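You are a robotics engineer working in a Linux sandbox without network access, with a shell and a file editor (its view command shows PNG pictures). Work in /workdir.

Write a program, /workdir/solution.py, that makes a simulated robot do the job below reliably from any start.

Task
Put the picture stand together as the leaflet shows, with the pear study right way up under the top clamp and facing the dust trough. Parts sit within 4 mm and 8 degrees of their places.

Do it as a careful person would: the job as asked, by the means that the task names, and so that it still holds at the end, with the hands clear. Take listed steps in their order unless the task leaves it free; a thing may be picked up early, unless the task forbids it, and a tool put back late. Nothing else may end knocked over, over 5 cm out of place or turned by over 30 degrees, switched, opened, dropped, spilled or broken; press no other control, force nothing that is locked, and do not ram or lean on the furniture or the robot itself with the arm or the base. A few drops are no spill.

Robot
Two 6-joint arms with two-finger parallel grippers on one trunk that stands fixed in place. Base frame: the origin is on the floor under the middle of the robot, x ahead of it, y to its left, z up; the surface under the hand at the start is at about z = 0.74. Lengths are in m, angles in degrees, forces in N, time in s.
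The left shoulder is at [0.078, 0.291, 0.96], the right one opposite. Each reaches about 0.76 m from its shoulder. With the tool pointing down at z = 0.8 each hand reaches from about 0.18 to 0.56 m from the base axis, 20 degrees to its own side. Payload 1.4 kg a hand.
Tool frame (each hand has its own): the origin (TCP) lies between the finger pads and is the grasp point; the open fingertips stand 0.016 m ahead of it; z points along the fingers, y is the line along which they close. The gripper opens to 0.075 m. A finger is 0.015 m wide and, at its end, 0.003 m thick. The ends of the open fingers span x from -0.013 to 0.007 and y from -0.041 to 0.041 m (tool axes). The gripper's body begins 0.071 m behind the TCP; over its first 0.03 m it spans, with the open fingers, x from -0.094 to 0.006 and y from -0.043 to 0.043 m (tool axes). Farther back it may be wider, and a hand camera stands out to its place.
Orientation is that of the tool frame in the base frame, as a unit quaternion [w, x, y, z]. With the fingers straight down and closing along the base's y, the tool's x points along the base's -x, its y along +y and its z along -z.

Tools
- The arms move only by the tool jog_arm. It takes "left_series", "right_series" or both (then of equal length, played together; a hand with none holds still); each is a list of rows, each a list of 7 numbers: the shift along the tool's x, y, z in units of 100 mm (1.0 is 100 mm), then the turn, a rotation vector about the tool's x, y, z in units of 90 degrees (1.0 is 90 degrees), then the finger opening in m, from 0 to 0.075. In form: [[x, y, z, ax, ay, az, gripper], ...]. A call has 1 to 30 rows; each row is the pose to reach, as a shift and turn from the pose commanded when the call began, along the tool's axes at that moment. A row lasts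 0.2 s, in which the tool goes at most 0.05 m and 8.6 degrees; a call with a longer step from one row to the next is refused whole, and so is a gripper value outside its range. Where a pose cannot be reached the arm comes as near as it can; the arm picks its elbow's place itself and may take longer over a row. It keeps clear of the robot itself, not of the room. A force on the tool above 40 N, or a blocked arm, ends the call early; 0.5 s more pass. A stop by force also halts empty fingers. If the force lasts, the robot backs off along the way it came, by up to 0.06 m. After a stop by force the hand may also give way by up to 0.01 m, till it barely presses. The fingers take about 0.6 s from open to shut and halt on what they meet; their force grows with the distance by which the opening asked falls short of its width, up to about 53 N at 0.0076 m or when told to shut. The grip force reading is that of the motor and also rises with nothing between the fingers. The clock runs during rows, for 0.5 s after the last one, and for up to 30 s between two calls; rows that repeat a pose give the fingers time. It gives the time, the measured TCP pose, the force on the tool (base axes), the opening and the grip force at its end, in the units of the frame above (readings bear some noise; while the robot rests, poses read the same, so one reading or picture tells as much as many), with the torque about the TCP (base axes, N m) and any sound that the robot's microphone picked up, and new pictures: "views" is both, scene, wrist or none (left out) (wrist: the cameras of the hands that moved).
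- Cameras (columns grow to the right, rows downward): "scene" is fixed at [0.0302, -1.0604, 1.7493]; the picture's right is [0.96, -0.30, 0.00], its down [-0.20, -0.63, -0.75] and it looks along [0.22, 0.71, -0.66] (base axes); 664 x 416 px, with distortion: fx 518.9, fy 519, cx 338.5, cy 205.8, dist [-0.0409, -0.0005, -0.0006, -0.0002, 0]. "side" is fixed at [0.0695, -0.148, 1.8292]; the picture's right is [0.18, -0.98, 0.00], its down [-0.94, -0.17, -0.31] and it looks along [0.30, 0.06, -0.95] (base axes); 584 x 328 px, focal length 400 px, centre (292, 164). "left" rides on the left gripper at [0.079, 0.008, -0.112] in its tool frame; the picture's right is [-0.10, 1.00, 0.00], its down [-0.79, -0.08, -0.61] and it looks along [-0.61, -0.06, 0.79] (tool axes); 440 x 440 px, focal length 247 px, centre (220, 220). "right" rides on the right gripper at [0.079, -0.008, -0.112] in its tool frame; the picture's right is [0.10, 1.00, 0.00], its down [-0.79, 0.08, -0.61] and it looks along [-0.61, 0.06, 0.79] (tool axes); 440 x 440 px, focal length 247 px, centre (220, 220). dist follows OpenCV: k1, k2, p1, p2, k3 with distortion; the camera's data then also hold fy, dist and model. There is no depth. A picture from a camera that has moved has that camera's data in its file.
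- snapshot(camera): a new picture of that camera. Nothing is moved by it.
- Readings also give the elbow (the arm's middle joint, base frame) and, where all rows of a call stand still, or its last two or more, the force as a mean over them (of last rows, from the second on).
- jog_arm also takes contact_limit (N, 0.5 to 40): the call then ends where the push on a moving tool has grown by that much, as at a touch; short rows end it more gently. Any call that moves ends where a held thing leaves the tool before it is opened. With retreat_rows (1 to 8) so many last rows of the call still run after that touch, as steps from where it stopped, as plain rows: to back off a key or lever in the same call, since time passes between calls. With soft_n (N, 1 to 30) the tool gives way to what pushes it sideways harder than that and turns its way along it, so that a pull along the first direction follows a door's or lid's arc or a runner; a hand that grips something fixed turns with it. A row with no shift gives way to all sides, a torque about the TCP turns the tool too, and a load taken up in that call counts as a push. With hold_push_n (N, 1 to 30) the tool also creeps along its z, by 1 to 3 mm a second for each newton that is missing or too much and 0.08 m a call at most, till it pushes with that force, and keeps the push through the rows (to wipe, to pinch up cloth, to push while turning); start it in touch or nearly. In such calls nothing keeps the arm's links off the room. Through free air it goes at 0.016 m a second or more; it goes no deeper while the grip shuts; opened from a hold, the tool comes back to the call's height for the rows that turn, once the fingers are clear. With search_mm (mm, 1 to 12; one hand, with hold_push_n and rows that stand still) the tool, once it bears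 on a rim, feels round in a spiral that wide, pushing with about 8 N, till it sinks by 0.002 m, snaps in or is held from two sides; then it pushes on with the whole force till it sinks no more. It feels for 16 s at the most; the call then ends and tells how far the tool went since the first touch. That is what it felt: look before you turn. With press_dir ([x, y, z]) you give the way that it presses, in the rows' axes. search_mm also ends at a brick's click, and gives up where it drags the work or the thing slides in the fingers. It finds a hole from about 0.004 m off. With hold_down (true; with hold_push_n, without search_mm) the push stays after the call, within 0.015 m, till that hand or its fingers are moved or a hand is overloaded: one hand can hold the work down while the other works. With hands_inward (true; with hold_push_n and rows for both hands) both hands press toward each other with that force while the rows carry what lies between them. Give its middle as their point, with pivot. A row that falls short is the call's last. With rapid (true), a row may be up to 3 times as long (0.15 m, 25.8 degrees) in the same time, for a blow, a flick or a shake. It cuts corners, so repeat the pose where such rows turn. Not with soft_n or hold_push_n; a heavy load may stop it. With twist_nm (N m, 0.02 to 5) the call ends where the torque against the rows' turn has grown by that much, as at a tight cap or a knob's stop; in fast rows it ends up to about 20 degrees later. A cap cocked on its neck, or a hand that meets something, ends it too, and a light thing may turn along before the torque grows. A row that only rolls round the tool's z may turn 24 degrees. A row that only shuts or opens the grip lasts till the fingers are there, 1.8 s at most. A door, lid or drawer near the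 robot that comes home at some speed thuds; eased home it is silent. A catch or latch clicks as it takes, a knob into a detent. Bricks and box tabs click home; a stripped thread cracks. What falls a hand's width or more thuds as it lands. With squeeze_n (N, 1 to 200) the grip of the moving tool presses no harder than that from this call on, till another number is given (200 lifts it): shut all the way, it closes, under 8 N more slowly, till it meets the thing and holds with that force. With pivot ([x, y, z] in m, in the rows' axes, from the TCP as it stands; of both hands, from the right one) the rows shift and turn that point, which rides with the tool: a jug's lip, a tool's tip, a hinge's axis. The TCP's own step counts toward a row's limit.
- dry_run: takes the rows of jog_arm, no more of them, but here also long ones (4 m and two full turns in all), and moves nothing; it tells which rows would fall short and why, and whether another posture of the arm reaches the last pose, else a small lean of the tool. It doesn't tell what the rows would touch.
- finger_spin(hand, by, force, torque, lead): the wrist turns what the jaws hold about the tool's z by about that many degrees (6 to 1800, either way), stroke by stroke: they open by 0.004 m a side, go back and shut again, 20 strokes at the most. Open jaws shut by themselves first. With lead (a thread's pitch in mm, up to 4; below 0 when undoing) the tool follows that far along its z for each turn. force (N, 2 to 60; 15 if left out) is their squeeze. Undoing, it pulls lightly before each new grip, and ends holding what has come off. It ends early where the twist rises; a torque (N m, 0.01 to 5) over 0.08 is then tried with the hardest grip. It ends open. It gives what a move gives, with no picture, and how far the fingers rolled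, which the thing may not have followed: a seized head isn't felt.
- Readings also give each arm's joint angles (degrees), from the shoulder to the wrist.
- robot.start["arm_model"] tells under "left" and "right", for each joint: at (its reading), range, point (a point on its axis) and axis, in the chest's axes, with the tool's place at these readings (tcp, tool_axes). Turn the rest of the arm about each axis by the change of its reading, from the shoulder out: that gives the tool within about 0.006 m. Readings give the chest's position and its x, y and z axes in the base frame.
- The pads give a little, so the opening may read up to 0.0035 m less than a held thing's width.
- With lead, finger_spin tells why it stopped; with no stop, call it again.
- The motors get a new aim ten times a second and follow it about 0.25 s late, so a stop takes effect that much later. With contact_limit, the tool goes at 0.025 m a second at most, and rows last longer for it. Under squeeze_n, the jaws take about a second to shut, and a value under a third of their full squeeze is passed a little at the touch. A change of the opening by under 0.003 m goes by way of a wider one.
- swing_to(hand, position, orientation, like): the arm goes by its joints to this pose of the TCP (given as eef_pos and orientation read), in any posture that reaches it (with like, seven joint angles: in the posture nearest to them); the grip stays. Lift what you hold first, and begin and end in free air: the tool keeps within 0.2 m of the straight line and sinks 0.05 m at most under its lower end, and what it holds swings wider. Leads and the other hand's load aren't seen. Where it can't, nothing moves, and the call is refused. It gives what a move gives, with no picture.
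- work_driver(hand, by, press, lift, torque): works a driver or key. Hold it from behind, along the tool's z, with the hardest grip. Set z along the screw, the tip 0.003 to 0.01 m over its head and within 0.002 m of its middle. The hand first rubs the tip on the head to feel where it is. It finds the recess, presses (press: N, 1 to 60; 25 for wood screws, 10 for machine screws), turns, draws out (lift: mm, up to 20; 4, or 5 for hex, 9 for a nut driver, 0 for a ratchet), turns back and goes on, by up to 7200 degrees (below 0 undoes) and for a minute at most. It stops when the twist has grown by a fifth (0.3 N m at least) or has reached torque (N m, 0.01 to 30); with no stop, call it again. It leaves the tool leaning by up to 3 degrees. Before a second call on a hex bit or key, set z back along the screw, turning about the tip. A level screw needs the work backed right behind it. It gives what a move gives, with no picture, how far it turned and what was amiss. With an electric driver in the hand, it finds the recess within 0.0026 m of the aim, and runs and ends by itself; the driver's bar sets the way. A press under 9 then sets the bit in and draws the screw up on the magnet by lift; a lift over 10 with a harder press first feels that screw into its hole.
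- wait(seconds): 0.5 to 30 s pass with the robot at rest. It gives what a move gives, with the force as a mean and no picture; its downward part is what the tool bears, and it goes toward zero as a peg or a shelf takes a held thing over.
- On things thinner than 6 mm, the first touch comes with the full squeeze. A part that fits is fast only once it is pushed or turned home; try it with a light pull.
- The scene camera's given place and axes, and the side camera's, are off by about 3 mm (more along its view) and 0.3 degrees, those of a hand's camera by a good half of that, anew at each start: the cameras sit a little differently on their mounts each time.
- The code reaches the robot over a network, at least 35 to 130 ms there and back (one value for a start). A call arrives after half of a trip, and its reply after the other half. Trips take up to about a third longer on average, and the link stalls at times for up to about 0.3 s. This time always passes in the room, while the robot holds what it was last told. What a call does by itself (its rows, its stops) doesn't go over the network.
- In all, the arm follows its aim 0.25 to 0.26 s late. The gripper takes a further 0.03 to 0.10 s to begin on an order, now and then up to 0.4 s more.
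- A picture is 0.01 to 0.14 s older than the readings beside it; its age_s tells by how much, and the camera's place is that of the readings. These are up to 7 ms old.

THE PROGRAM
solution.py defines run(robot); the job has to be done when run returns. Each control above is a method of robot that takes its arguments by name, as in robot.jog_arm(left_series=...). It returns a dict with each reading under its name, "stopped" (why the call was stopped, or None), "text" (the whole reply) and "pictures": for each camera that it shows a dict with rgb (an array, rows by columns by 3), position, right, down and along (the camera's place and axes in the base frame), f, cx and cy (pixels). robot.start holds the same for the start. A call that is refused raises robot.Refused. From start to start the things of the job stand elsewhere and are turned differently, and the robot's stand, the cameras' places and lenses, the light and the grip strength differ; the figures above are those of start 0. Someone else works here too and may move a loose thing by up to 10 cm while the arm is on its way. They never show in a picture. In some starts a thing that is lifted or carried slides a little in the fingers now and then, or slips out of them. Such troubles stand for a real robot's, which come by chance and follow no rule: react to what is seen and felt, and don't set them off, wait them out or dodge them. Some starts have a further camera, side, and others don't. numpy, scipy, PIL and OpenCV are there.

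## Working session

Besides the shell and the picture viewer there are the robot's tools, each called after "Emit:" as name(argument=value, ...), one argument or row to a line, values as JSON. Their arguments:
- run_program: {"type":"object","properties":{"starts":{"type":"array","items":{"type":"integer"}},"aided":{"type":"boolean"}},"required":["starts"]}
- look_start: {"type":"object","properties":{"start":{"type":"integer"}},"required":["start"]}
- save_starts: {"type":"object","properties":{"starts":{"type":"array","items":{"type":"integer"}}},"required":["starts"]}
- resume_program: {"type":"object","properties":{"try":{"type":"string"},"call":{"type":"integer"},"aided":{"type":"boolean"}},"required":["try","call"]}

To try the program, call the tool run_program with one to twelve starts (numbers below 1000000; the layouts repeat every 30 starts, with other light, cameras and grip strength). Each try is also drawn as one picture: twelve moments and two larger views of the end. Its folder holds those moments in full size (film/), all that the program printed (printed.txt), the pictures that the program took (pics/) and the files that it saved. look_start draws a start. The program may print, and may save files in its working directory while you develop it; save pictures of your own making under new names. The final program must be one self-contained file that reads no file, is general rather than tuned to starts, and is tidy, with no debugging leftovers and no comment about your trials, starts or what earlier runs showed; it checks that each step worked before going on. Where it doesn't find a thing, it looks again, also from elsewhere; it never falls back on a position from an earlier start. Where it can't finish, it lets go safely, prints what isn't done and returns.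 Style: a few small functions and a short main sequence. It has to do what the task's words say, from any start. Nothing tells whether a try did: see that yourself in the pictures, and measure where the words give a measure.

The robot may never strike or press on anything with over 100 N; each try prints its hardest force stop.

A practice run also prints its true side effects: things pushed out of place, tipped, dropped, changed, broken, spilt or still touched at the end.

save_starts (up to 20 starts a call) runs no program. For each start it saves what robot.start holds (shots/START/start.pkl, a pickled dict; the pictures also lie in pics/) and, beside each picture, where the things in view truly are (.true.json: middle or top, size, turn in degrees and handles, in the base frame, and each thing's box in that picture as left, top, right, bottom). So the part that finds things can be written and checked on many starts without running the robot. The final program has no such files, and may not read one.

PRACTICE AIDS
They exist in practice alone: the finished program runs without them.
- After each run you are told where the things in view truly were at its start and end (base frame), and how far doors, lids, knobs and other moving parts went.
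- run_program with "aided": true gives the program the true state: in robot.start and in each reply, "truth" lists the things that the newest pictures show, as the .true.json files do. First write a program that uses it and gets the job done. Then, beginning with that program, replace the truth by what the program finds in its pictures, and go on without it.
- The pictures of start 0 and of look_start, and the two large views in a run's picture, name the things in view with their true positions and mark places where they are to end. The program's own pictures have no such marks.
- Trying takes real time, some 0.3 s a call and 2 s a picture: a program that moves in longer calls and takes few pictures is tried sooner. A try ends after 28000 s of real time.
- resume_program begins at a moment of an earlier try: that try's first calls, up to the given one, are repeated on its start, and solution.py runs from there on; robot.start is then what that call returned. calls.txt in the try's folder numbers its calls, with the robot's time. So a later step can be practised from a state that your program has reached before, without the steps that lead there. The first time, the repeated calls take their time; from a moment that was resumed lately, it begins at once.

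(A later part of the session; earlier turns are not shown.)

```bash
cd /workdir; cat src/p3*
```

```text
# ---------------------------------------------------------------- the arms

UPPER_ARM, FOREARM, FOREARM_BEND, WRIST, SHOULDER_OUT = 0.264, 0.2523, 13.76, 0.074, 0.02
WRIST_TO_TOOL = np.array([0.044, 0.0, 0.1663])
# Degrees by which a moving joint trails its aim: in any case, and per m of the hand's lever.
FRICTION, LEVER_FRICTION = np.array([0.3, -0.1, 0, 0.5, 0.6, 0.55]), 2.7
STIFFNESS = np.array([80, 80, 80, 10, 10, 10]) * DEG  # N m per degree
WIDE_OPEN, NO_LOAD = 0.075, (0 * Z, 0 * Z)
# Standard deviations of what lies between readings and truth. Per joint: offset, sag under the
# hand's weight, gain and play; last the shifts of the shoulder and of the camera.
ARM_ERRORS = np.array([[3, 3, 3, 4, 2.5, 2.5], [1, 1, 1, 8, 8, 1], [0.006] * 6,
                       [0.12, 0.1, 0.1, 0.2, 0.25, 0.2], np.array([25, 25, 5, 1.5, 1.5, 1.5]) * MM])
FINGER = [(0.016, -0.005, 0.003), (0.004, -0.013, 0.005), (-0.008, -0.023, 0.007), (-0.024, -0.036, 0.013),
          (-0.04, -0.052, 0.02), (-0.06, -0.092, 0.0245)]  # sections: z, x of the back edge, thickness
HAND_BALLS = np.array([(x, y, -0.084, 0.024) for x in (-0.008, -0.044, -0.08) for y in (-0.027, 0, 0.027)]
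                      + [(-0.044, 0, z, 0.037) for z in (-0.115, -0.145, -0.175)]
                      + [(x, 0, -0.125, 0.014) for x in (0.005, 0.03, 0.055)] + [(0.087, 0, -0.123, 0.026)])
LINK_BALLS = [np.array([(0, 0, z, 0.05) for z in (0.14, 0.2, 0.264)]),
              np.array([(-0.03, 0, 0.06, 0.05), (-0.02, 0, 0.12, 0.045), (-0.01, 0, 0.18, 0.045), (0, 0, 0.25, 0.048)]),
              np.array([(-0.058, 0, 0.074, 0.048), (-0.03, 0, 0.03, 0.04)])]


def hand_balls(opening):
    """Balls (x, y, z, radius) that fill a hand, in its tool frame."""
    fingers = [(x, side * thick / 2, min(z, 0.0145), thick / 2) for z, back, thick in FINGER
               for x in np.linspace(back + thick / 2, 0.008 - thick / 2, 3) for side in (-1, 1)]
    outward = np.vstack([np.sign(fingers) * [0, 0.5, 0, 0], 0 * HAND_BALLS])
    return np.vstack([fingers, HAND_BALLS]) + np.multiply.outer(opening, outward)


def ball_gap(points, radii, others, other_radii):
    """The least gap between two sets of balls; the first set may come in many poses."""
    chunks = np.array_split(points.reshape(-1, 3), points.size // 6000 + 1)
    gaps = np.concatenate([(cdist(chunk, others) - other_radii).min(1) for chunk in chunks])
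    return (gaps.reshape(points.shape[:-1]) - radii).min(-1)


def arm_balls(links, opening):
    """Centres and radii of balls that fill a whole arm."""
    centres = [apply(link, balls[..., :3]) for link, balls in zip(links, LINK_BALLS + [hand_balls(opening)])]
    return np.concatenate(centres, -2), np.vstack(LINK_BALLS + [hand_balls(0)])[:, 3]


def leeway(links, other_links):
    """The room that is left before the robot, going by its readings, refuses to come nearer to itself."""
    (centres, radii), others = arm_balls(links, 0.05), arm_balls(other_links, 0)[0]
    margins, big = np.r_[np.full(7, 0.028), 0.005, 0.005, np.full(len(radii) - 9, -0.008)], radii > 0.02
    return np.minimum((box_distance(TRUNK.boxes, centres) - radii - np.maximum(margins, 0.018)).min(-1),
                      ball_gap(centres[..., big, :], (radii + margins)[big], others[big], (radii + margins)[big]))


class Linkage:
    """An arm's kinematics, with a running estimate of how it differs from its readings."""

    def __init__(self, name, start):
        model = start["arm_model"][name]
        self.sign = -1 if name == "left" else 1
        self.base = np.add(start["chest position"], model["point"][0][:2] + model["point"][1][2:])
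        self.limits = np.delete(model["range"], 2, 0).T
        self.errors, self.doubt = np.zeros((5, 6)), np.diag(ARM_ERRORS.ravel() ** 2)

    def links(self, q):
        """Frames of the upper arm, forearm, wrist and tool."""
        q = np.moveaxis(q, -1, 0)
        upper = shift(self.base) @ turn(Z, self.sign * q[0]) @ slide(X, SHOULDER_OUT) @ turn(Y, q[1])
        fore = upper @ slide(Z, UPPER_ARM) @ turn(Y, q[2] - FOREARM_BEND)
        wrist = fore @ slide(Z, FOREARM) @ turn(Y, q[3] + FOREARM_BEND)
        hand = wrist @ slide(Z, WRIST) @ turn(X, self.sign * (q[4] - 90)) @ turn(Z, self.sign * q[5])
        return upper, fore, wrist, hand @ shift(WRIST_TO_TOOL)

    def solve(self, T):
        """Joint angles for tool pose(s), and the reach that is left to spare."""
        R = T[..., :3, :3]
        x, y, z = np.moveaxis(T[..., :3, 3] - R @ WRIST_TO_TOOL - self.base, -1, 0)
        yaw = np.arctan2(y, x)
        out, side, up = np.moveaxis(turn(Z, -yaw / DEG)[..., :3, :3] @ R, (-2, -1), (0, 1))
        pitch = np.arctan2(out[2], up[2]) % (2 * np.pi)
        r, h = np.hypot(x, y) - SHOULDER_OUT - WRIST * np.sin(pitch), z - WRIST * np.cos(pitch)
        bend = np.arccos(np.clip((r * r + h * h - UPPER_ARM ** 2 - FOREARM ** 2) / (2 * UPPER_ARM * FOREARM), -1, 1))
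        shoulder = np.arctan2(r, h) - np.arctan2(FOREARM * np.sin(bend), UPPER_ARM + FOREARM * np.cos(bend))
        elbow = bend + FOREARM_BEND * DEG
        q = [self.sign * yaw, shoulder, elbow, pitch - shoulder - elbow,
             np.arccos(np.clip(self.sign * side[2], -1, 1)), self.sign * np.arctan2(side[0], side[1])]
        return np.stack(q, -1) / DEG, UPPER_ARM + FOREARM - np.hypot(r, h)

    def jacobian(self, q):
        """The tool's motion in its own frame for one degree of each joint."""
        return untwist(inv(self.links(q)[3]) @ self.links(q + 0.01 * np.eye(6))[3]).T / 0.01

    def error_terms(self, q):
        """How much of its offset, sag, gain and play shows in each joint at these angles."""
        upper, fore, wrist, tool = self.links(q)
        weight, levers = apply(tool, HAND_BALLS[9:10, :3])[..., 0, :], np.zeros_like(q)
        for joint, frame in enumerate((upper, fore, wrist, wrist @ slide(Z, WRIST) @ turn(Z, 90)), 1):
            levers[..., joint] = np.cross(frame[..., :3, 1], weight - frame[..., :3, 3])[..., 2]
        return np.stack([np.ones_like(q), levers, q - self.limits.mean(0), np.ones_like(q)], -2)

    def joint_errors(self, q):
        return (self.error_terms(q) * self.errors[:4]).sum(-2)

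    def true_links(self, q):
        links = [shift(self.errors[4, :3]) @ link for link in self.links(q + self.joint_errors(q))]
        return links[:3] + [links[3] @ shift(self.errors[4, 3:])]

    def reach(self, T):
        """The readings at which the tool is truly at pose(s) T, and the margin to the arm's limits."""
        q, spare = self.solve(shift(-self.errors[4, :3]) @ T @ shift(-self.errors[4, 3:]))
        q = q - self.joint_errors(q)
        margins = np.minimum(q - self.limits[0], self.limits[1] - q) - [0, 0, 0, 0, 12, 0]
        return q, np.minimum(margins.min(-1), np.minimum(spare / MM, q[..., 2] - FOREARM_BEND - 10))

    def error_effects(self, q):
        """The tool's motion for one unit of each of the arm's errors."""
        J, tool = self.jacobian(q + self.joint_errors(q)), self.true_links(q)[3]
        shifts = np.vstack([np.hstack([tool[:3, :3].T, np.eye(3)]), np.zeros((3, 6))])
        return np.hstack([J * terms for terms in self.error_terms(q)] + [shifts])

    def tool_doubt(self, q):
        effects = self.error_effects(q)
        return effects @ self.doubt @ effects.T + np.diag(spread(0.1, 0.03) ** 2)

    def learn(self, q, seen, seen_doubt):
        """Kalman update from the tool's pose as the camera has found it."""
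        before = self.tool_doubt(q)
        gain = self.doubt @ self.error_effects(q).T @ inv(before)
        for _ in range(2):
            self.errors += (gain @ untwist(inv(self.true_links(q)[3]) @ seen)).reshape(5, 6)
        self.doubt -= gain @ (before - seen_doubt) @ gain.T

    def forget_play(self, travel):
        keep = np.ones((5, 6))
        keep[3] = 0.95 * np.exp(-travel / 4)
        self.errors *= keep
        self.doubt = self.doubt * np.outer(keep, keep) + np.diag(((1 - keep ** 2) * ARM_ERRORS ** 2).ravel())


class Eye:
    """A camera; `pose` is that of the frame which carries it."""

    def __init__(self, name, picture, carrier=None):
        camera = shift(picture["position"])
        camera[:3, :3] = Rotation.from_matrix(np.c_[picture["right"], picture["down"], picture["along"]]).as_matrix()
        self.name, self.pose = name, camera if carrier is None else carrier
        self.mount, self.size = inv(self.pose) @ camera, picture["rgb"].shape[:2]
        self.focal, self.centre = picture["f"], np.array([picture["cx"], picture["cy"]]) - 0.5

    @property
    def camera(self):
        return self.pose @ self.mount

    @property
    def pivot(self):
        return self.pose

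    def nudge(self, v):
        self.pose = self.pose @ twist(v)

    def chain(self):
        return [self]

    def pose_doubt(self):
        return np.diag(spread(4, 0.4) ** 2)

    def pixels(self, points):
        """Where points of the camera's frame show in its picture."""
        return points[..., :2] / np.maximum(points[..., 2:], MM) * self.focal + self.centre

    def field(self):
        return np.ones(self.size, np.uint8)


class Arm(Linkage, Eye):
    """Moves one arm; `q` are its readings and `pose` is where its tool truly is."""

    def __init__(self, robot, name, pair):
        Linkage.__init__(self, name, robot.start)
        self.robot, self.name, self.pair, self.grip = robot, name, pair, WIDE_OPEN
        self.trim, self.load = np.zeros(6), NO_LOAD
        self.restart(robot.start)
        Eye.__init__(self, name, robot.start["pictures"][name], self.pose)

    def pose_doubt(self):
        return self.tool_doubt(self.q)

    def bulk(self):
        return arm_balls(self.true_links(self.q), self.opening)

    def field(self):
        """The pixels of the hand's camera that its own gripper leaves free."""
        field, sections = super().field(), zip(FINGER, FINGER[1:] + [(-0.074, -0.094, 0.0245)])
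        hulls = [[(x, side * (self.opening / 2 + y), z) for z, back, thick in pair for x in (0.008, back) for y in (0, thick)]
                 for pair in sections for side in (-1, 1)]
        for hull in hulls + [list(product((0.008, -0.094), (-0.043, 0.043), (-0.063, -0.125)))]:
            outline = self.pixels(apply(inv(self.mount), np.array(hull)))
            cv2.fillConvexPoly(field, cv2.convexHull(outline.round().astype(np.int32)), 0)
        return field

    def read(self, reply):
        rotation = Rotation.from_quat(np.roll(reply[self.name + "_orientation"], -1))
        self.q = self.solve(twist(np.r_[reply[self.name + "_eef_pos"], rotation.as_rotvec()]))[0]
        self.opening = reply[self.name + "_gripper_width"]
        self.pose = self.true_links(self.q)[3]

    def restart(self, reply):
        """Takes the measured pose as the commanded one, as the robot does at first and after a stop."""
        self.read(reply)
        self.aim, self.lean = self.links(self.q)[3], np.zeros(6)

    def send(self, aims):
        """Plays poses as rows, cutting steps that are too long for a row."""
        poses = [self.aim]
        for aim in aims:
            step = untwist(inv(poses[-1]) @ aim)
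            count = int(max(norm(step[:3]) / 0.047, norm(step[3:]) / (8.2 * DEG))) + 1
            poses += list(poses[-1] @ twist(np.outer(np.arange(1, count + 1) / count, step)))
        poses = np.array(poses[1:])
        while len(poses):
            within_half_turn = np.cumprod(apart(self.aim, poses[:30])[1] < 165).sum()
            (batch, poses), before = np.split(poses, [within_half_turn]), self.q
            rows = np.c_[untwist(inv(self.aim) @ batch) / spread(100, 90), np.full(len(batch), self.grip)]
            series = {self.name + "_series": rows.tolist()}
            if "would fall short" in self.robot.dry_run(**series)["text"]:
                log("SOUND  ", self.robot.dry_run(**series)["text"].split("(", 1)[1], self.solve(batch[-1])[0])  # DEV
                raise Trouble(f"the {self.name} arm may not go there")
            reply = self.robot.jog_arm(**series)
            self.read(reply)
            self.forget_play(np.abs(self.q - before))
            self.aim = batch[-1]
            if reply["stopped"] or "out of reach" in reply["text"]:
                for arm in self.pair if reply["stopped"] else [self]:
                    arm.restart(reply)
                raise Trouble(reply["stopped"] or f"the {self.name} arm fell short")

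    def lead(self, q, force, at):
        """By how many degrees the aims must lead the soft joints for a force (N) at a point of the tool."""
        J = self.jacobian(q).T / DEG
        return rotate(self.links(q)[3], J[:, :3] + np.cross(J[:, 3:], at)) @ force / STIFFNESS

    def follow(self, path, push=0 * Z, at=0 * Z):
        """Goes through joint angles, making up for friction and load; a point of the tool may push."""
        aims, last = [], self.q
        for q, force in zip(path, np.broadcast_to(push, (len(path), 3))):
            self.lean, last = np.clip(self.lean + (q - last) / 0.25, -1, 1), q
            friction = FRICTION + LEVER_FRICTION * np.abs(self.error_terms(q)[1])
            aims.append(q + self.lean * friction + self.trim + self.lead(q, force, at) + self.lead(q, *self.load))
        self.send(self.links(np.clip(aims + aims[-1:], self.limits[0] + 0.3, self.limits[1] - 0.3))[3])

    def glide(self, goal, pace=0.012, **options):
        """Goes straight to a pose, by `pace` m a row."""
        step = untwist(inv(self.pose) @ goal)
        count = int(max(norm(step[:3]), 0.2 * norm(step[3:])) / pace) + 1
        path, margin = self.reach(self.pose @ twist(np.outer(np.arange(1, count + 1) / count, step)))
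        if margin.min() < -3 or np.abs(np.diff(np.vstack([self.q, path]), axis=0)).max() > 30:
            raise Trouble("a straight move is out of reach")
        self.follow(path, **options)

    def settle(self, goal, within=1.5 * MM, points=np.zeros((1, 3)), tries=4):
        """Glides to a pose through free air and trims until points of the tool frame are there."""
        for _ in range(tries):
            self.glide(goal)
            if norm(apply(goal, points) - apply(self.pose, points)).max() < within:
                return
            self.trim = np.clip(self.trim + 0.4 * (self.reach(goal)[0] - self.q), -3, 3)

    def relax(self):
        """Stays where it is without pressing on anything."""
        self.lean, self.trim = np.zeros((2, 6))
        self.follow([self.q])

        self.grip = opening
        self.send([self.aim])
```

```bash
cd /workdir; cat src/p4*
```

```text
# ---------------------------------------------------------------- seeing

SPOTS = np.mgrid[0.2:0.64:4 * MM, -0.76:0.6:4 * MM, BOARD_TOP + 0.02:1][..., 0].transpose(1, 2, 0)
HEADINGS = turn(Z, np.arange(0, 180, 5))


def lookup(image, uv, *layer):
    index = np.clip(uv + 0.5, 0, np.array(image.shape[:-3:-1]) - 1).astype(int)
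    return image[(*layer, index[..., 1], index[..., 0])]


def open_field(eye, arms):
    """The pixels of a camera that no arm covers."""
    field = eye.field()
    for centres, radii in (arm.bulk() for arm in arms if arm is not eye):
        for centre, radius in zip(apply(inv(eye.camera), centres), radii):
            if centre[2] > 0.4 * norm(centre):
                cv2.circle(field, eye.pixels(centre).astype(int).tolist(), int(radius / centre[2] * eye.focal), 0, -1)
    return cv2.erode(field, np.ones((9, 9), np.uint8), borderValue=0) > 0


class View:
    """A picture from a camera, taken where it is now."""

    def __init__(self, eye, arms, picture):
        self.eye, self.field, self.ignored = eye, open_field(eye, arms), []
        self.rgb = picture["rgb"].astype(np.float32)
        if "dist" in picture:
            lens = np.c_[np.eye(3, 2) * eye.focal, np.r_[eye.centre, 1]]
            self.rgb = cv2.undistort(self.rgb, lens, np.array(picture["dist"], float))
        smooth = cv2.GaussianBlur(self.rgb, (0, 0), 0.7)
        dx, dy = cv2.Sobel(smooth, -1, 1, 0) / 8, cv2.Sobel(smooth, -1, 0, 1) / 8
        cosine, sine = (dx * dx - dy * dy).sum(-1), (2 * dx * dy).sum(-1)
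        contrast = np.sqrt(np.hypot(cosine, sine)) / (smooth.mean(-1) + 40)
        strength, angle = np.clip((contrast - 0.015) / (contrast + 0.04), 0, 1), np.arctan2(sine, cosine)
        layers = [strength * self.field * np.exp(4 * np.cos(angle - k * np.pi / 6) - 4) for k in range(12)]
        self.edges = {0: (255 * np.array(layers)).astype(np.uint8)}

    def agreement(self, poses, points, along, blur):
        """How well edge points lie on like-running edges, for each of their poses in the world."""
        if blur not in self.edges:
            disc = cv2.getStructuringElement(cv2.MORPH_ELLIPSE, (blur | 1, blur | 1))
            layers = np.array([cv2.GaussianBlur(cv2.dilate(layer, disc), (0, 0), 0.5 * blur) for layer in self.edges[0]])
            self.edges[blur] = ((layers - layers.mean(0)) * self.field).astype(np.int16)
        poses = (inv(self.eye.camera) @ poses).astype(np.float32)
        points, along = apply(poses, points.astype(np.float32)), rotate(poses, along.astype(np.float32))
        run = along[..., :2] * points[..., 2:] - points[..., :2] * along[..., 2:]
        layer = np.round(np.arctan2(run[..., 0], -run[..., 1]) * 12 / np.pi).astype(int) % 12
        return lookup(self.edges[blur], self.eye.pixels(points), layer) / 255

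    def outline(self, thing, things):
        """The thing's edge points that should show, and their directions, in the world."""
        shape, pose, camera = thing.shape, thing.pose, self.eye.camera
        points = apply(pose, shape.points + 0.2 * MM * shape.outward)
        uv, onward = self.eye.pixels(apply(inv(camera), np.array([points, points + rotate(pose, shape.along)])))
        spaced, far_enough = norm(onward - uv) > 2.5 * ranks(len(uv)), norm(points - camera[:3, 3]) > 0.065
        shown = np.flatnonzero(lookup(self.field, uv) & spaced & far_enough)
        for other in things:
            shown = shown[~other.hides(camera[:3, 3], points[shown])]
        return apply(pose, shape.points[shown]), rotate(pose, shape.along[shown])

    def open_spots(self, things):
        """Which spots over the table show, and in front of none of the things."""
        eye, uv = self.eye.camera[:3, 3], self.eye.pixels(apply(inv(self.eye.camera), SPOTS))
        ground = eye + (SPOTS - eye) * (eye[2] - BOARD_TOP - MM) / (eye[2] - SPOTS[..., 2:])
        return lookup(self.field, uv) & ~np.any([thing.hides(eye, ground) for thing in things], 0)

    def misses(self, points, along, reach):
        """Per edge point: pixels to the nearest edge, its weight, and pixels per m of motion."""
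        camera = self.eye.camera
        points, along = apply(inv(camera), points), rotate(inv(camera), along)
        run = unit(along[:, :2] * points[:, 2:] - points[:, :2] * along[:, 2:])
        across, steps = run[:, ::-1] * [-1, 1], np.arange(-reach - 1, reach + 1.1, 0.5)
        line = self.eye.pixels(points)[:, None] + steps[:, None] * across[:, None]
        colours = sum(cv2.remap(self.rgb, (line + k * run[:, None]).astype(np.float32), None, cv2.INTER_CUBIC)
                      for k in (-1, 0, 1)) / 3
        change = norm(colours[:, 2:] - colours[:, :-2])
        before, here, after = change[:, :-2], change[:, 1:-1], change[:, 2:]
        peak = (here >= before) & (here > after) & lookup(self.field, line[:, 2:-2])
        contrast = peak * here / (colours[:, 2:-2].mean(-1) + 40)
        offsets = steps[2:-2] + 0.25 * peak * (before - after) / np.minimum(before - 2 * here + after, -1e-6)
        best = np.arange(len(points)), (contrast / (contrast + 0.15) * np.exp(-(offsets / reach) ** 2)).argmax(1)
        weight = np.clip((contrast[best] - 0.025) / 0.06, 0, 1) / (1 + (3 * offsets[best] / reach) ** 2)
        slope = np.c_[across, -(across * points[:, :2]).sum(1) / points[:, 2]] * self.eye.focal / points[:, 2:]
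        return offsets[best], weight, rotate(camera, slope)


def search(score, doubt, blurs, count=500):
    """Narrows a random cloud of small motions down to the one that scores best."""
    root, kept, width = np.linalg.cholesky(doubt), np.zeros((1, 6)), 1.3
    for blur in blurs:
        picks = kept[RANDOM.integers(len(kept), size=(3, count))]
        cloud = np.vstack([kept, picks[0] + 0.5 * (picks[1] - picks[2]) + width * RANDOM.normal(size=(count, 6))]).clip(-4, 4)
        merit = score(twist(cloud @ root.T), blur) - 0.002 * (cloud ** 2).sum(1)
        kept, width = cloud[np.argsort(-merit)[:25]], width * 0.45
    return root @ kept[0]


def ranks(count):
    """Numbers from 0 to 1 by which a row of points can be thinned out evenly."""
    return np.arange(count) * 0.618034 % 1


def thinned(points, along, count):
    some = np.argsort((ranks(len(points)) + RANDOM.random()) % 1)[:count]
    return points[some], along[some]


def align_eye(view, things, landmarks):
    """Roughly corrects a camera's pose, so that things at known places fit its picture."""
    eye, outlines = view.eye, [view.outline(thing, things) for thing in landmarks]
    points, along = thinned(*map(np.vstack, zip(*outlines)), 200)
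    doubt, tool = eye.pose_doubt(), eye.pose
    blurs, count = ((14, 10, 8, 6, 4, 2, 2), 1500) if doubt[3:, 3:].trace() > (1.5 * DEG) ** 2 else ((4, 2, 2), 200)
    if len(points) > 60:
        eye.nudge(search(lambda moves, blur: view.agreement(tool @ inv(tool @ moves), points, along, blur).mean(-1),
                         doubt, blurs, count))


def align_thing(views, things, thing, slack):
    """Roughly corrects a thing's pose, within its slack."""
    outlines = [(view, *thinned(*view.outline(thing, things), 120)) for view in views]
    outlines, pivot = [outline for outline in outlines if len(outline[1]) > 20], thing.pivot

    def score(moves, blur):
        return np.mean([view.agreement(pivot @ moves @ inv(pivot), *edges, blur).mean(-1) for view, *edges in outlines], 0)

    if outlines:
        thing.nudge(search(score, np.diag(slack ** 2), (8, 6, 4, 2, 2, 0)))


def refine(views, things, priors, fitted=None):
    """Fits hands and things, each drawn to a prior pose as far as its doubt says; gives the doubts left."""
    slots = {node: slice(6 * k, 6 * k + 6) for k, node in enumerate(priors)}
    moved = np.hstack([untwist(inv(node.pivot) @ node.pose @ inv(pose) @ node.pivot) for node, (pose, _) in priors.items()])
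    prior = inv(block_diag(*(doubt for _, doubt in priors.values())))
    outlines = [(view, thing, inv(thing.pose), *view.outline(thing, things))
                for view in views for thing in fitted or things if thing not in view.ignored]
    for reach in (4, 3, 2.5, 2, 1.5, 1.5):
        normal, pull = prior.copy(), -prior @ moved
        for view, thing, undo, points, along in (outline for outline in outlines if len(outline[3])):
            points, along = apply(thing.pose @ undo, points), rotate(thing.pose @ undo, along)
            offsets, weight, slope = view.misses(points, along, reach)
            J = np.zeros((len(points), len(moved)))
            for node, sign in [(view.eye, -1)] + [(node, 1) for node in thing.chain()]:
                if node in slots:
                    back = inv(node.pivot)
                    J[:, slots[node]] += sign * np.c_[rotate(back, slope), np.cross(apply(back, points), rotate(back, slope))]
            normal += J.T @ (J * weight[:, None])
            pull += J.T @ (weight * offsets)
        step = np.linalg.solve(normal, pull)
        moved += step
        for node, slot in slots.items():
            node.nudge(step[slot])
    return {node: inv(normal)[slot, slot] for node, slot in slots.items()}


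def edge_weights(views, things, subjects):
    """For each of the subjects' edge points that should show: how well a picture bears it out, and its direction."""
    outlines = [(view, *view.outline(thing, things)) for view in views for thing in subjects]
    rows = np.vstack([np.c_[view.misses(points, along, 2.5)[1], unit(along)] for view, points, along in outlines if len(points)]
                     + [np.zeros((15, 4))])
    return rows[:, 0], rows[:, 1:]


def support(views, things, subjects):
    return edge_weights(views, things, subjects)[0].mean()


def presence(views, things, subjects):
    """Like support, but for the direction of edges that fares worst: a bar may have moved along itself."""
    weights, along = edge_weights(views, things, subjects)
    runs = rotate(inv(subjects[0].pose), along) ** 2
    return min(weights.mean(), *(weights @ runs + 6) / (runs.sum(0) + 10))


def match(views, things, thing, guess, slack):
    """Fits a thing from a guess; gives how much of its outline then shows, what share, and its pose."""
    thing.put(guess, thing.parent)
    align_thing(views, things, thing, slack)
    refine(views, things, {thing: (guess, np.diag(slack ** 2))}, [thing])
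    weights = edge_weights(views, things, [thing])[0]
    return (weights - 0.45).sum(), weights.mean(), thing.pose


def distinct(poses, count):
    """The first few poses that are neither alike nor alike but for half a turn."""
    found = []
    while len(poses) and len(found) < count:
        found.append(poses[0])
        distance, angle = apart(poses[0], poses)
        poses = poses[(distance > 0.06) | (np.abs(angle - 90) < 70)]
    return found


def likeliest(view, poses, points, along):
    """The poses, best first, in which edge points agree best with a picture."""
    for sample, kept in ((80, 8000), (400, 4000)):
        poses = poses[np.argsort(-view.agreement(poses, *thinned(points, along, sample), 4).mean(-1))[:kept]]
    return poses


def stray_edges(views, things):
    """For each heading, a map of the level edges that none of the things accounts for."""
    seen = np.array([view.open_spots(things) for view in views])
    return [sum(seen * [view.agreement(np.eye(4), SPOTS, heading[None, :3, 1], 4) for view in views]) / (sum(seen) + 1)
            for heading in HEADINGS]


def sightings(edges, corners):
    """Likely places and headings on the table for a box with these corners: all four sides must show."""
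    half, merits = np.ptp(corners, axis=0) / 2, []
    for k, heading in enumerate(HEADINGS):
        around = rotate(inv(heading), SPOTS[:75, :75] - SPOTS[37, 37])
        sides = [cv2.filter2D(edges[k - axis * len(edges) // 2], -1, side / side.sum(), borderType=cv2.BORDER_CONSTANT)
                 for axis, sign in product((0, 1), (-1, 1))
                 for side in [(np.abs(around) < half + 2 * MM).all(-1) & (sign * around[..., axis] > half[axis] - 2 * MM)]]
        merits.append(np.mean(sides, 0) + np.min(sides, 0))
    heading, row, column = np.unravel_index(np.argsort(-np.array(merits), None)[:20000], np.shape(merits))
    return distinct(shift(SPOTS[row, column]) @ HEADINGS[heading], 5)


def dropped(shape, pose, things):
    """The pose in which a shape would come to lie on the things if it were let fall from this one."""
    body = np.clip(RANDOM.uniform(*shape.bounds + [[-0.01], [0.01]], (2000, 3)), *shape.bounds)
    body = rotate(pose, body[box_distance(shape.boxes, body) == 0])
    levels = np.arange(TABLE_TOP, TABLE_TOP + 0.07, 2 * MM)[:, None]
    columns = (body + pose[:3, 3]) * (X + Y) + levels[..., None] * Z
    ground = np.max([np.where(thing.distance(columns) < 0.9 * MM, levels, TABLE_TOP) for thing in things], (0, 1))
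    rise = np.c_[np.ones(len(body)), body[:, 1], -body[:, 0]]
    height, *tilt = linprog(rise.mean(0), -rise, body[:, 2] - ground, bounds=[(0, 1), (-0.5, 0.5), (-0.5, 0.5)]).x
    return twist(np.r_[pose[:2, 3], height, tilt, 0]) @ shift(-pose[:3, 3]) @ pose


def match_lying(views, things, thing, rest, spot, roll=None):
    """Fits a thing that lies at a spot either way round: as it would come to rest, or else rolled by an angle."""
    guesses = spot @ shift(RANDOM.normal(0, [2 * MM, 6 * MM, 0])) @ turn(Y, roll or 0) @ turn(Z, [0, 180]) @ rest
    if roll is None:
        guesses = [dropped(thing.shape, guess, things) for guess in guesses]
    twin, slack = copy(thing), spread(*np.abs([(4, 6, 1.2), (0.8, 3, 2)] @ rest[:3, :3]))
    score, share, pose = max((match(views, things + [twin], twin, guess, slack) for guess in guesses), key=first)
    return score, share, thing, rest, pose @ inv(rest)
```

```bash
cd /workdir; cat src/p5*
```

```text
# ---------------------------------------------------------------- the parts and how to hold them

PAD, FINGER_ROOM, HOVER, LIFT = 0.007, 0.018, 0.01, 0.05
STAND_OFF, CLEAR = slide(Z, [-0.04, -0.025])
PARKED, AHEAD = np.array([-60.0, 0, 95, 80, 90, 0]), np.array([0.0, -10, 95, 80, 90, 0])
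HANDOVER_COST = 4


class Part(Thing):
    """A loose thing, with its seat on the foot and the ways in which a hand can hold it.

    tips: the points that meet the stand first; depth: how far it goes down from there;
    slant: its turn about x and y as it does so (degrees); slides: how far it may slide down alone;
    holds: a closing axis, with the values of x, y and z at which the pads may lie;
    rack: what it stands in at first, and where. Lengths in mm.
    """

    def __init__(self, name, shape, weight, seat, depth, tips, slant, holds, symmetry=1, slides=0, rack=()):
        super().__init__(name, shape, *rack)
        self.seats = shift(np.array(seat) * MM) @ turn(Z, np.arange(symmetry) * 360 / symmetry)
        self.depth, self.tips, self.slides = depth * MM, np.array(tips) * MM, slides * MM
        self.weight, self.slant, self.grasp, self.source = weight, np.r_[0 * Z, slant, 0] * DEG, None, None
        squares = {"x": turn(Z, -90), "y": np.eye(4), "z": turn(X, 90)}
        tilts = (turn(Y, np.arange(0, 360, 15))[:, None] @ turn(Z, [0, 180]) @ slide(Z, -PAD)).reshape(-1, 4, 4)
        grasps = np.vstack([shift(np.array(spot) * MM) @ squares[axis] @ tilts
                            for axis, *values in holds for spot in product(*values)])
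        self.grasps = grasps[self.clears(grasps, self.width(grasps) + FINGER_ROOM) & self.clears(grasps @ STAND_OFF, 0)]
        self.tried = np.zeros(len(self.grasps))

    @property
    def racked(self):
        return self.shape in (UPRIGHT, STUDY) and self.source is None

    def clears(self, tools, opening):
        balls = hand_balls(opening)
        return (box_distance(self.shape.boxes, apply(tools, balls[..., :3])) - balls[..., 3]).min(-1) > 4 * MM

    def aslant(self, shares=1):
        tip = shift(self.tips.mean(0))
        return tip @ twist(np.multiply.outer(shares, self.slant)) @ inv(tip)

    def lifted(self):
        return slide(Z, LIFT) @ self.pose @ self.aslant()

    def choose(self, grasp):
        """Notes that a grasp is being tried, so that later plans prefer other ones."""
        distance, angle = apart(grasp, self.grasps)
        self.tried += 2 * np.exp(-(distance / 0.05) ** 2 - (angle / 40) ** 2)
        return grasp

    def width(self, grasps):
        """How much of the part lies between the pads."""
        steps = np.arange(-0.026, 0.026, 0.5 * MM)
        inside = box_distance(self.shape.boxes, apply(grasps, np.outer(steps, Y) + PAD * Z)) < 0.1 * MM
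        return 2 * np.abs(steps * inside).max(-1)

    def gripped(self, arm, grasp):
        return -2 * MM < arm.opening - self.width(grasp) < 3 * MM

    def holding_costs(self):
        return self.tried + 10 * norm((self.grasps @ slide(Z, PAD))[:, :3, 3] - self.shape.bounds.mean(0))


def stand_parts(board):
    """The parts in the leaflet's order."""
    along, heights = (-95, -65, -35, 0, 35, 65, 95), (-10, 25, 55, 85, 115, 145, 178)
    uprights = [Part(f"{side} upright", UPRIGHT, 0.45, (30, y, 52), 36, [(0, 0, -30)], (-4, 4),
                     [(axis, [0], [0], heights) for axis in "xy"], 4, rack=(board, (105, rack, 34)))
                for side, y, rack in (("right", -85, 220), ("left", 85, 310))]
    return uprights + [
        Part("ledge", LEDGE, 1.5, (21, 0, 68), 184, [(9, -85, -10), (9, 85, -10)], (0, -6),
             [("x", [0], along, (-7, 2, 7)), ("z", (-20, 20), along, [0])], slides=77),
        Part("dust trough", TROUGH, 1.1, (-38, 0, 27), 6, [(0, -90, -11), (0, 90, -11)], (0, 2),
             [("x", (-18.5, 0, 18.5), (-75, -35, 0, 35, 75), (8,)), ("y", [0], (-88.5, 88.5), (8,)),
              ("x", [0], (-75, 0, 75), (-8,)), ("z", (-18.5, 18.5), (-75, 0, 75), [0])], 2),
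        Part("pear study", STUDY, 1.2, (8, 0, 135), 8, [(0, -90, -65), (0, 90, -65)], (0, -4),
             [("x", [0], (-75, -45, -20, 0, 20, 45, 75), (-50, -25, 0, 25, 43, 51))], rack=(board, (80, -265, 69))),
        Part("top clamp", CLAMP, 1.3, (21, 0, 200), 42, [(9, -85, 0), (9, 85, 0)], (0, -6),
             [("x", [0], along, (2, 7, 12)), ("z", (-20, 20), (-100, -70, 70, 100), [7])])]


# ---------------------------------------------------------------- planning

def strain(margin, gap):
    """The cost of coming near the arm's limits or near an obstacle."""
    return np.where((margin > 2) & (gap > MM), 6 / np.abs(margin) + 5 * MM / (np.abs(gap) + 1e-9), np.inf)


class Planner:
    """Knows where the arms and things are, and works out grasps, routes and vantage points."""

    def __init__(self, robot):
        self.arms = []
        self.arms += [Arm(robot, name, self.arms) for name in ("left", "right")]
        self.board = Thing("work board", BOARD)
        self.foot = Thing("foot", FOOT, self.board, (20, 0, 0))
        self.parts = stand_parts(self.board)
        self.scenery = [Thing("leaflet", LEAFLET, self.board, (160, 0, -10)), Thing("table", TABLE, at=0 * Z), Thing("trunk", TRUNK, at=0 * Z)]
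        self.scenery[0].local = self.scenery[0].local @ turn(Y, 30)
        self.meetings = random_poses([0.28, -0.1, 0.9], [0.42, 0.1, 1.08], 500)

    @property
    def things(self):
        return [self.board, self.foot] + [part for part in self.parts if part.local is not None]

    @property
    def stand(self):
        return [thing for thing in self.things if self.foot in thing.chain()]

    def other(self, arm):
        return self.arms[arm is self.arms[0]]

    def seat(self, part, pose):
        return min(self.foot.pose @ part.seats, key=lambda seat: apart(seat, pose)[1])

    def seated(self, part):
        return part.parent is self.foot and np.less(apart(self.seat(part, part.pose), part.pose), (3 * MM, 7)).all()

    def balls(self, arm, q, opening=None, without=()):
        """Balls that fill an arm and what it holds."""
        centres, radii = arm_balls(arm.true_links(q), arm.opening if opening is None else opening)
        for part in self.parts:
            if part.parent is arm and part not in without:
                grid = np.array(list(product(*(np.linspace(a, b, int((b - a) / 0.026) + 2) for a, b in part.shape.bounds.T))))
                centres = np.concatenate([centres, apply(arm.true_links(q)[3] @ part.local, grid)], -2)
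                radii = np.r_[radii, np.zeros(len(grid))]
        return centres, radii

    def clearance(self, arm, q, opening=None, without=(), beside=None, snug=1):
        """The least gap between an arm and all else; gaps at the fingertips count `snug` times."""
        (centres, radii), other = self.balls(arm, q, opening, without), self.other(arm)
        beside = other.q if beside is None else beside
        distances = [thing.distance(centres) for thing in self.scenery + self.things if thing not in without and not thing.held]
        return np.min([((np.min(distances, 0) - radii) * np.where(radii < 4 * MM, snug, 1)).min(-1),
                       ball_gap(centres, radii, *self.balls(other, beside, None, without)),
                       2 * leeway(arm.links(q), other.links(beside))], 0)

    def rate(self, arm, part, poses, grasps, rest, beside=PARKED):
        """The cost, for each grasp, of taking or leaving a part at rest and of holding it in other poses."""
        q, margin = arm.reach(np.array([rest @ grasps @ away for away in (STAND_OFF, np.eye(4))] + [pose @ grasps for pose in poses]))
        margin, gap = np.minimum(margin[0] + 2, margin[1:].min(0)), np.zeros(len(grasps))
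        if (fit := margin > 2).any():
            openings = part.width(grasps[fit]) + FINGER_ROOM * (np.arange(len(q)) < 2)[:, None]
            gap[fit] = self.clearance(arm, q[:, fit], openings, [part], beside, snug=3).min(0)
        return strain(margin, gap)

    def placing_costs(self, arm, part, grasps):
        """Costs by release pose and grasp, and those poses; some parts may slide the last bit."""
        costs, releases = [], []
        for seat, short in product(self.foot.pose @ part.seats, np.arange(0, part.slides + MM, 7 * MM)):
            heights = np.linspace(short, part.depth + 3 * HOVER, 5)
            poses = slide(Z, heights) @ seat @ part.aslant(heights > part.depth)
            costs.append(self.rate(arm, part, poses, grasps, poses[0]) + 50 * short)
            releases.append(poses[0])
        awkward = 15 * norm(grasps[:, None, :3, 3] - part.tips).max(1) + 20 * np.abs(grasps[:, 2, 1])
        return np.array(costs) + awkward, releases

    def meeting_margins(self, arm, grasps):
        return arm.reach(self.meetings[:, None] @ grasps)[1]

    @staticmethod
    def hand_gaps(part, grasps, grasp):
        """The gaps between hands at each of the grasps and a hand at the one grasp."""
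        ones, other = (hand_balls(part.width(g) + FINGER_ROOM) for g in (grasps, grasp))
        return ball_gap(apply(grasps, ones[..., :3]), other[:, 3], apply(grasp, other[:, :3]), other[:, 3])

    def onward_costs(self, arm, part, grasps):
        """What it takes to seat a part from each grasp, by way of the other hand if need be."""
        costs = np.minimum(self.placing_costs(arm, part, grasps)[0].min(0), 4 * HANDOVER_COST)
        theirs = self.placing_costs(self.other(arm), part, part.grasps)[0].min(0) + HANDOVER_COST
        useful = [k for k in np.argsort(theirs)[:25] if theirs[k] < costs.min() + 3]
        mine = self.meeting_margins(arm, grasps) > 8 if useful else None
        for k in useful:
            meet = (mine & (self.meeting_margins(self.other(arm), part.grasps[k]) > 8)).sum(0) > 2
            apart_enough = self.hand_gaps(part, grasps, part.grasps[k]) > 0.016
            costs = np.where(meet & apart_enough, np.minimum(costs, theirs[k]), costs)
        return costs

    def plan_pick(self, part):
        """The best arm and grasp with which to take a part up."""
        options = []
        for arm in self.arms:
            costs = self.rate(arm, part, [part.pose, part.lifted()], part.grasps, part.pose) + part.holding_costs()
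            grasps, costs = part.grasps[costs < np.inf], costs[costs < np.inf]
            if len(grasps):
                costs += self.onward_costs(arm, part, grasps)
                options.append((costs.min(), arm, grasps[costs.argmin()]))
        if not options:
            raise Trouble(f"no hand can take the {part.name}")
        log("plan_pick", part.name, [(round(float(o[0]), 1), o[1].name, describe(o[2])) for o in options])  # DEV
        _, arm, grasp = min(options, key=first)
        return arm, part.choose(grasp)

    def plan_handover(self, part):
        """Where a held part is to meet the other hand, and that hand's grasp."""
        giver, taker, held = part.parent, self.other(part.parent), inv(part.local)
        gaps = self.hand_gaps(part, part.grasps, held)
        grasps, gaps, holding = (values[gaps > 0.01] for values in (part.grasps, gaps, part.holding_costs()))
        q, margin = giver.reach(self.meetings @ held)
        giving = strain(margin, self.clearance(giver, q, beside=PARKED) - 0.02)
        costs = giving[:, None] + self.onward_costs(taker, part, grasps) + holding
        rough = costs + strain(self.meeting_margins(taker, grasps), gaps)
        options = []
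        for k in np.argsort(rough.min(1))[:40]:
            some = np.argsort(rough[k])[:20]
            rated = costs[k, some] + self.rate(taker, part, [], grasps[some], self.meetings[k], q[k])
            options.append((rated.min(), self.meetings[k], grasps[some[rated.argmin()]]))
        cost, meeting, grasp = min(options, key=first)
        if cost == np.inf:
            raise Trouble(f"the hands cannot pass the {part.name}")
        log("plan_handover", part.name, round(cost, 1), describe(grasp))  # DEV
        return meeting, part.choose(grasp)

    def route(self, arm, goal):
        """Joint angles along a clear way to the goal, by two waypoints that are bred from random ones."""
        def curves(vias, count):
            t = (1 - np.cos(np.linspace(0, np.pi, count)))[:, None] / 2
            return (1 - t) ** 3 * arm.q + 3 * t * (1 - t) * ((1 - t) * vias[:, :1] + t * vias[:, 1:]) + t ** 3 * goal

        ends = np.minimum(self.clearance(arm, np.array([arm.q, goal])), 0.03) - 2 * MM
        kept = np.array([np.linspace(arm.q, goal, 4)[1:3], [arm.q, goal]])
        for generation, width in enumerate((1, 30, 20, 10) + (50, 35, 25, 15, 5) * 3):
            vias, sizes = kept[RANDOM.integers(len(kept), size=40 if generation else 1)], width * RANDOM.random((1, 2, 1))
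            turned = vias + sizes * RANDOM.normal(size=vias.shape)
            shifted = shift(5 * MM * width * RANDOM.normal(size=(len(vias), 2, 3))) @ arm.links(vias if width < 30 else np.array([arm.q, goal]))[3]
            vias = np.vstack([kept, turned, arm.solve(shifted)[0]])
            vias = np.clip(vias, arm.limits[0] + [0, 0, 24, 2, 14, 2], arm.limits[1] - [0, 0, 10, 2, 14, 2])
            paths = curves(vias, 36)
            steps = norm(np.diff(apply(arm.links(paths)[3], HAND_BALLS[[6, -1], :3]), axis=1)).max(-1)
            gone, gaps = np.c_[np.zeros(len(vias)), steps.cumsum(1)], self.clearance(arm, paths)
            wanted = np.minimum(np.minimum(ends[0] + 0.12 * gone, ends[1] + 0.12 * (gone[:, -1:] - gone)), 0.028)
            lack = (np.maximum(wanted - gaps, 0) / (np.maximum(wanted, 0) + 4 * MM)).max(1)
            order = np.argsort(5 * lack + gone[:, -1] + 10 * np.maximum(wanted - gaps, 0).mean(1))
            kept, lack = vias[order[:5]], lack[order[0]]
            if lack <= 0.02 * generation:
                break
        if lack > 0.2: log("route", arm.name, lack, generation, ends / MM)  # DEV
        if lack > 0.5:
            raise Trouble(f"the {arm.name} arm finds no clear way")
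        span = np.abs(np.diff(curves(kept, 36)[0], axis=0)).max(1).sum()
        return curves(kept, int(span / 5) + 3)[0, 1:]

    def sharpness(self, arm, q, points, steepness=-1):
        """How well the hand's camera would place a group of points, as an information matrix."""
        cameras = arm.true_links(q)[3] @ arm.mount
        eyes = cameras[:, None, :3, 3]
        rays, ranges = unit(points - eyes), norm(points - eyes)
        seen = lookup(open_field(arm, []), arm.pixels(apply(inv(cameras), points))) & (rays[..., 2] < -steepness)
        for thing in self.things:
            seen &= ~thing.hides(eyes, points)
        centres, radii = self.other(arm).bulk()
        depths = rays @ np.swapaxes(centres - eyes, 1, 2)
        crossed = norm(centres - eyes)[:, None] ** 2 - depths ** 2 < (radii + 4 * MM) ** 2
        seen &= ~(crossed & (depths > 0) & (depths < ranges[..., None] + 0.05)).any(-1)
        weights = seen * seen.mean(1, keepdims=True) ** 2 / np.maximum(ranges, 0.2) ** 2 / len(points)
        return weights.sum(1)[:, None, None] * np.eye(3) - np.einsum("np,npi,npj->nij", weights, rays, rays)

    def vantage(self, arm, groups, sweep=(), steepness=0.25):
        """Joint angles from which a hand sees groups of points best, clear of the other arm's sweep."""
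        count, other = int(5000 / (1 - steepness)), self.other(arm)
        aims = shift(np.vstack(groups).mean(0)) @ random_poses(-0.05, 0.05, count)
        aims = aims[aims[:, 2, 2] < -steepness]
        cameras = aims @ slide(Z, -RANDOM.uniform(0.18, 0.5, len(aims))) @ turn(X, -24)
        q, margin = arm.reach(cameras @ inv(arm.mount))
        q = np.vstack([arm.q, q[margin > 5][:700]])
        gaps = [self.clearance(arm, q)] + [ball_gap(*self.balls(arm, q), *self.balls(other, step)) for step in sweep]
        q = q[np.min(gaps, 0) > 0.04][:300]
        if not len(q):
            raise Trouble(f"the {arm.name} hand finds no place to look from")
        merit = -0.006 * np.abs(q - arm.q).max(1)
        for points, weight in [(points, 1 / len(groups)) for points in groups] + [(edge_points([self.foot]), 0.3)]:
            known = 0.2 * np.eye(3) + 0.3 * bool(len(sweep)) * self.sharpness(other, other.q[None], points)
            merit += weight * np.linalg.slogdet(known + self.sharpness(arm, q, points, steepness))[1]
        return q[merit.argmax()]


def edge_points(things, near=None):
    """Some points just outside the things' edges: from all over, or those next to a place."""
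    points = np.vstack([apply(thing.pose, thing.shape.points + MM * thing.shape.outward) for thing in things])
    if near is not None:
        points = points[np.argsort(norm(points - near))[:60]]
    return RANDOM.permutation(points)[:30]
```

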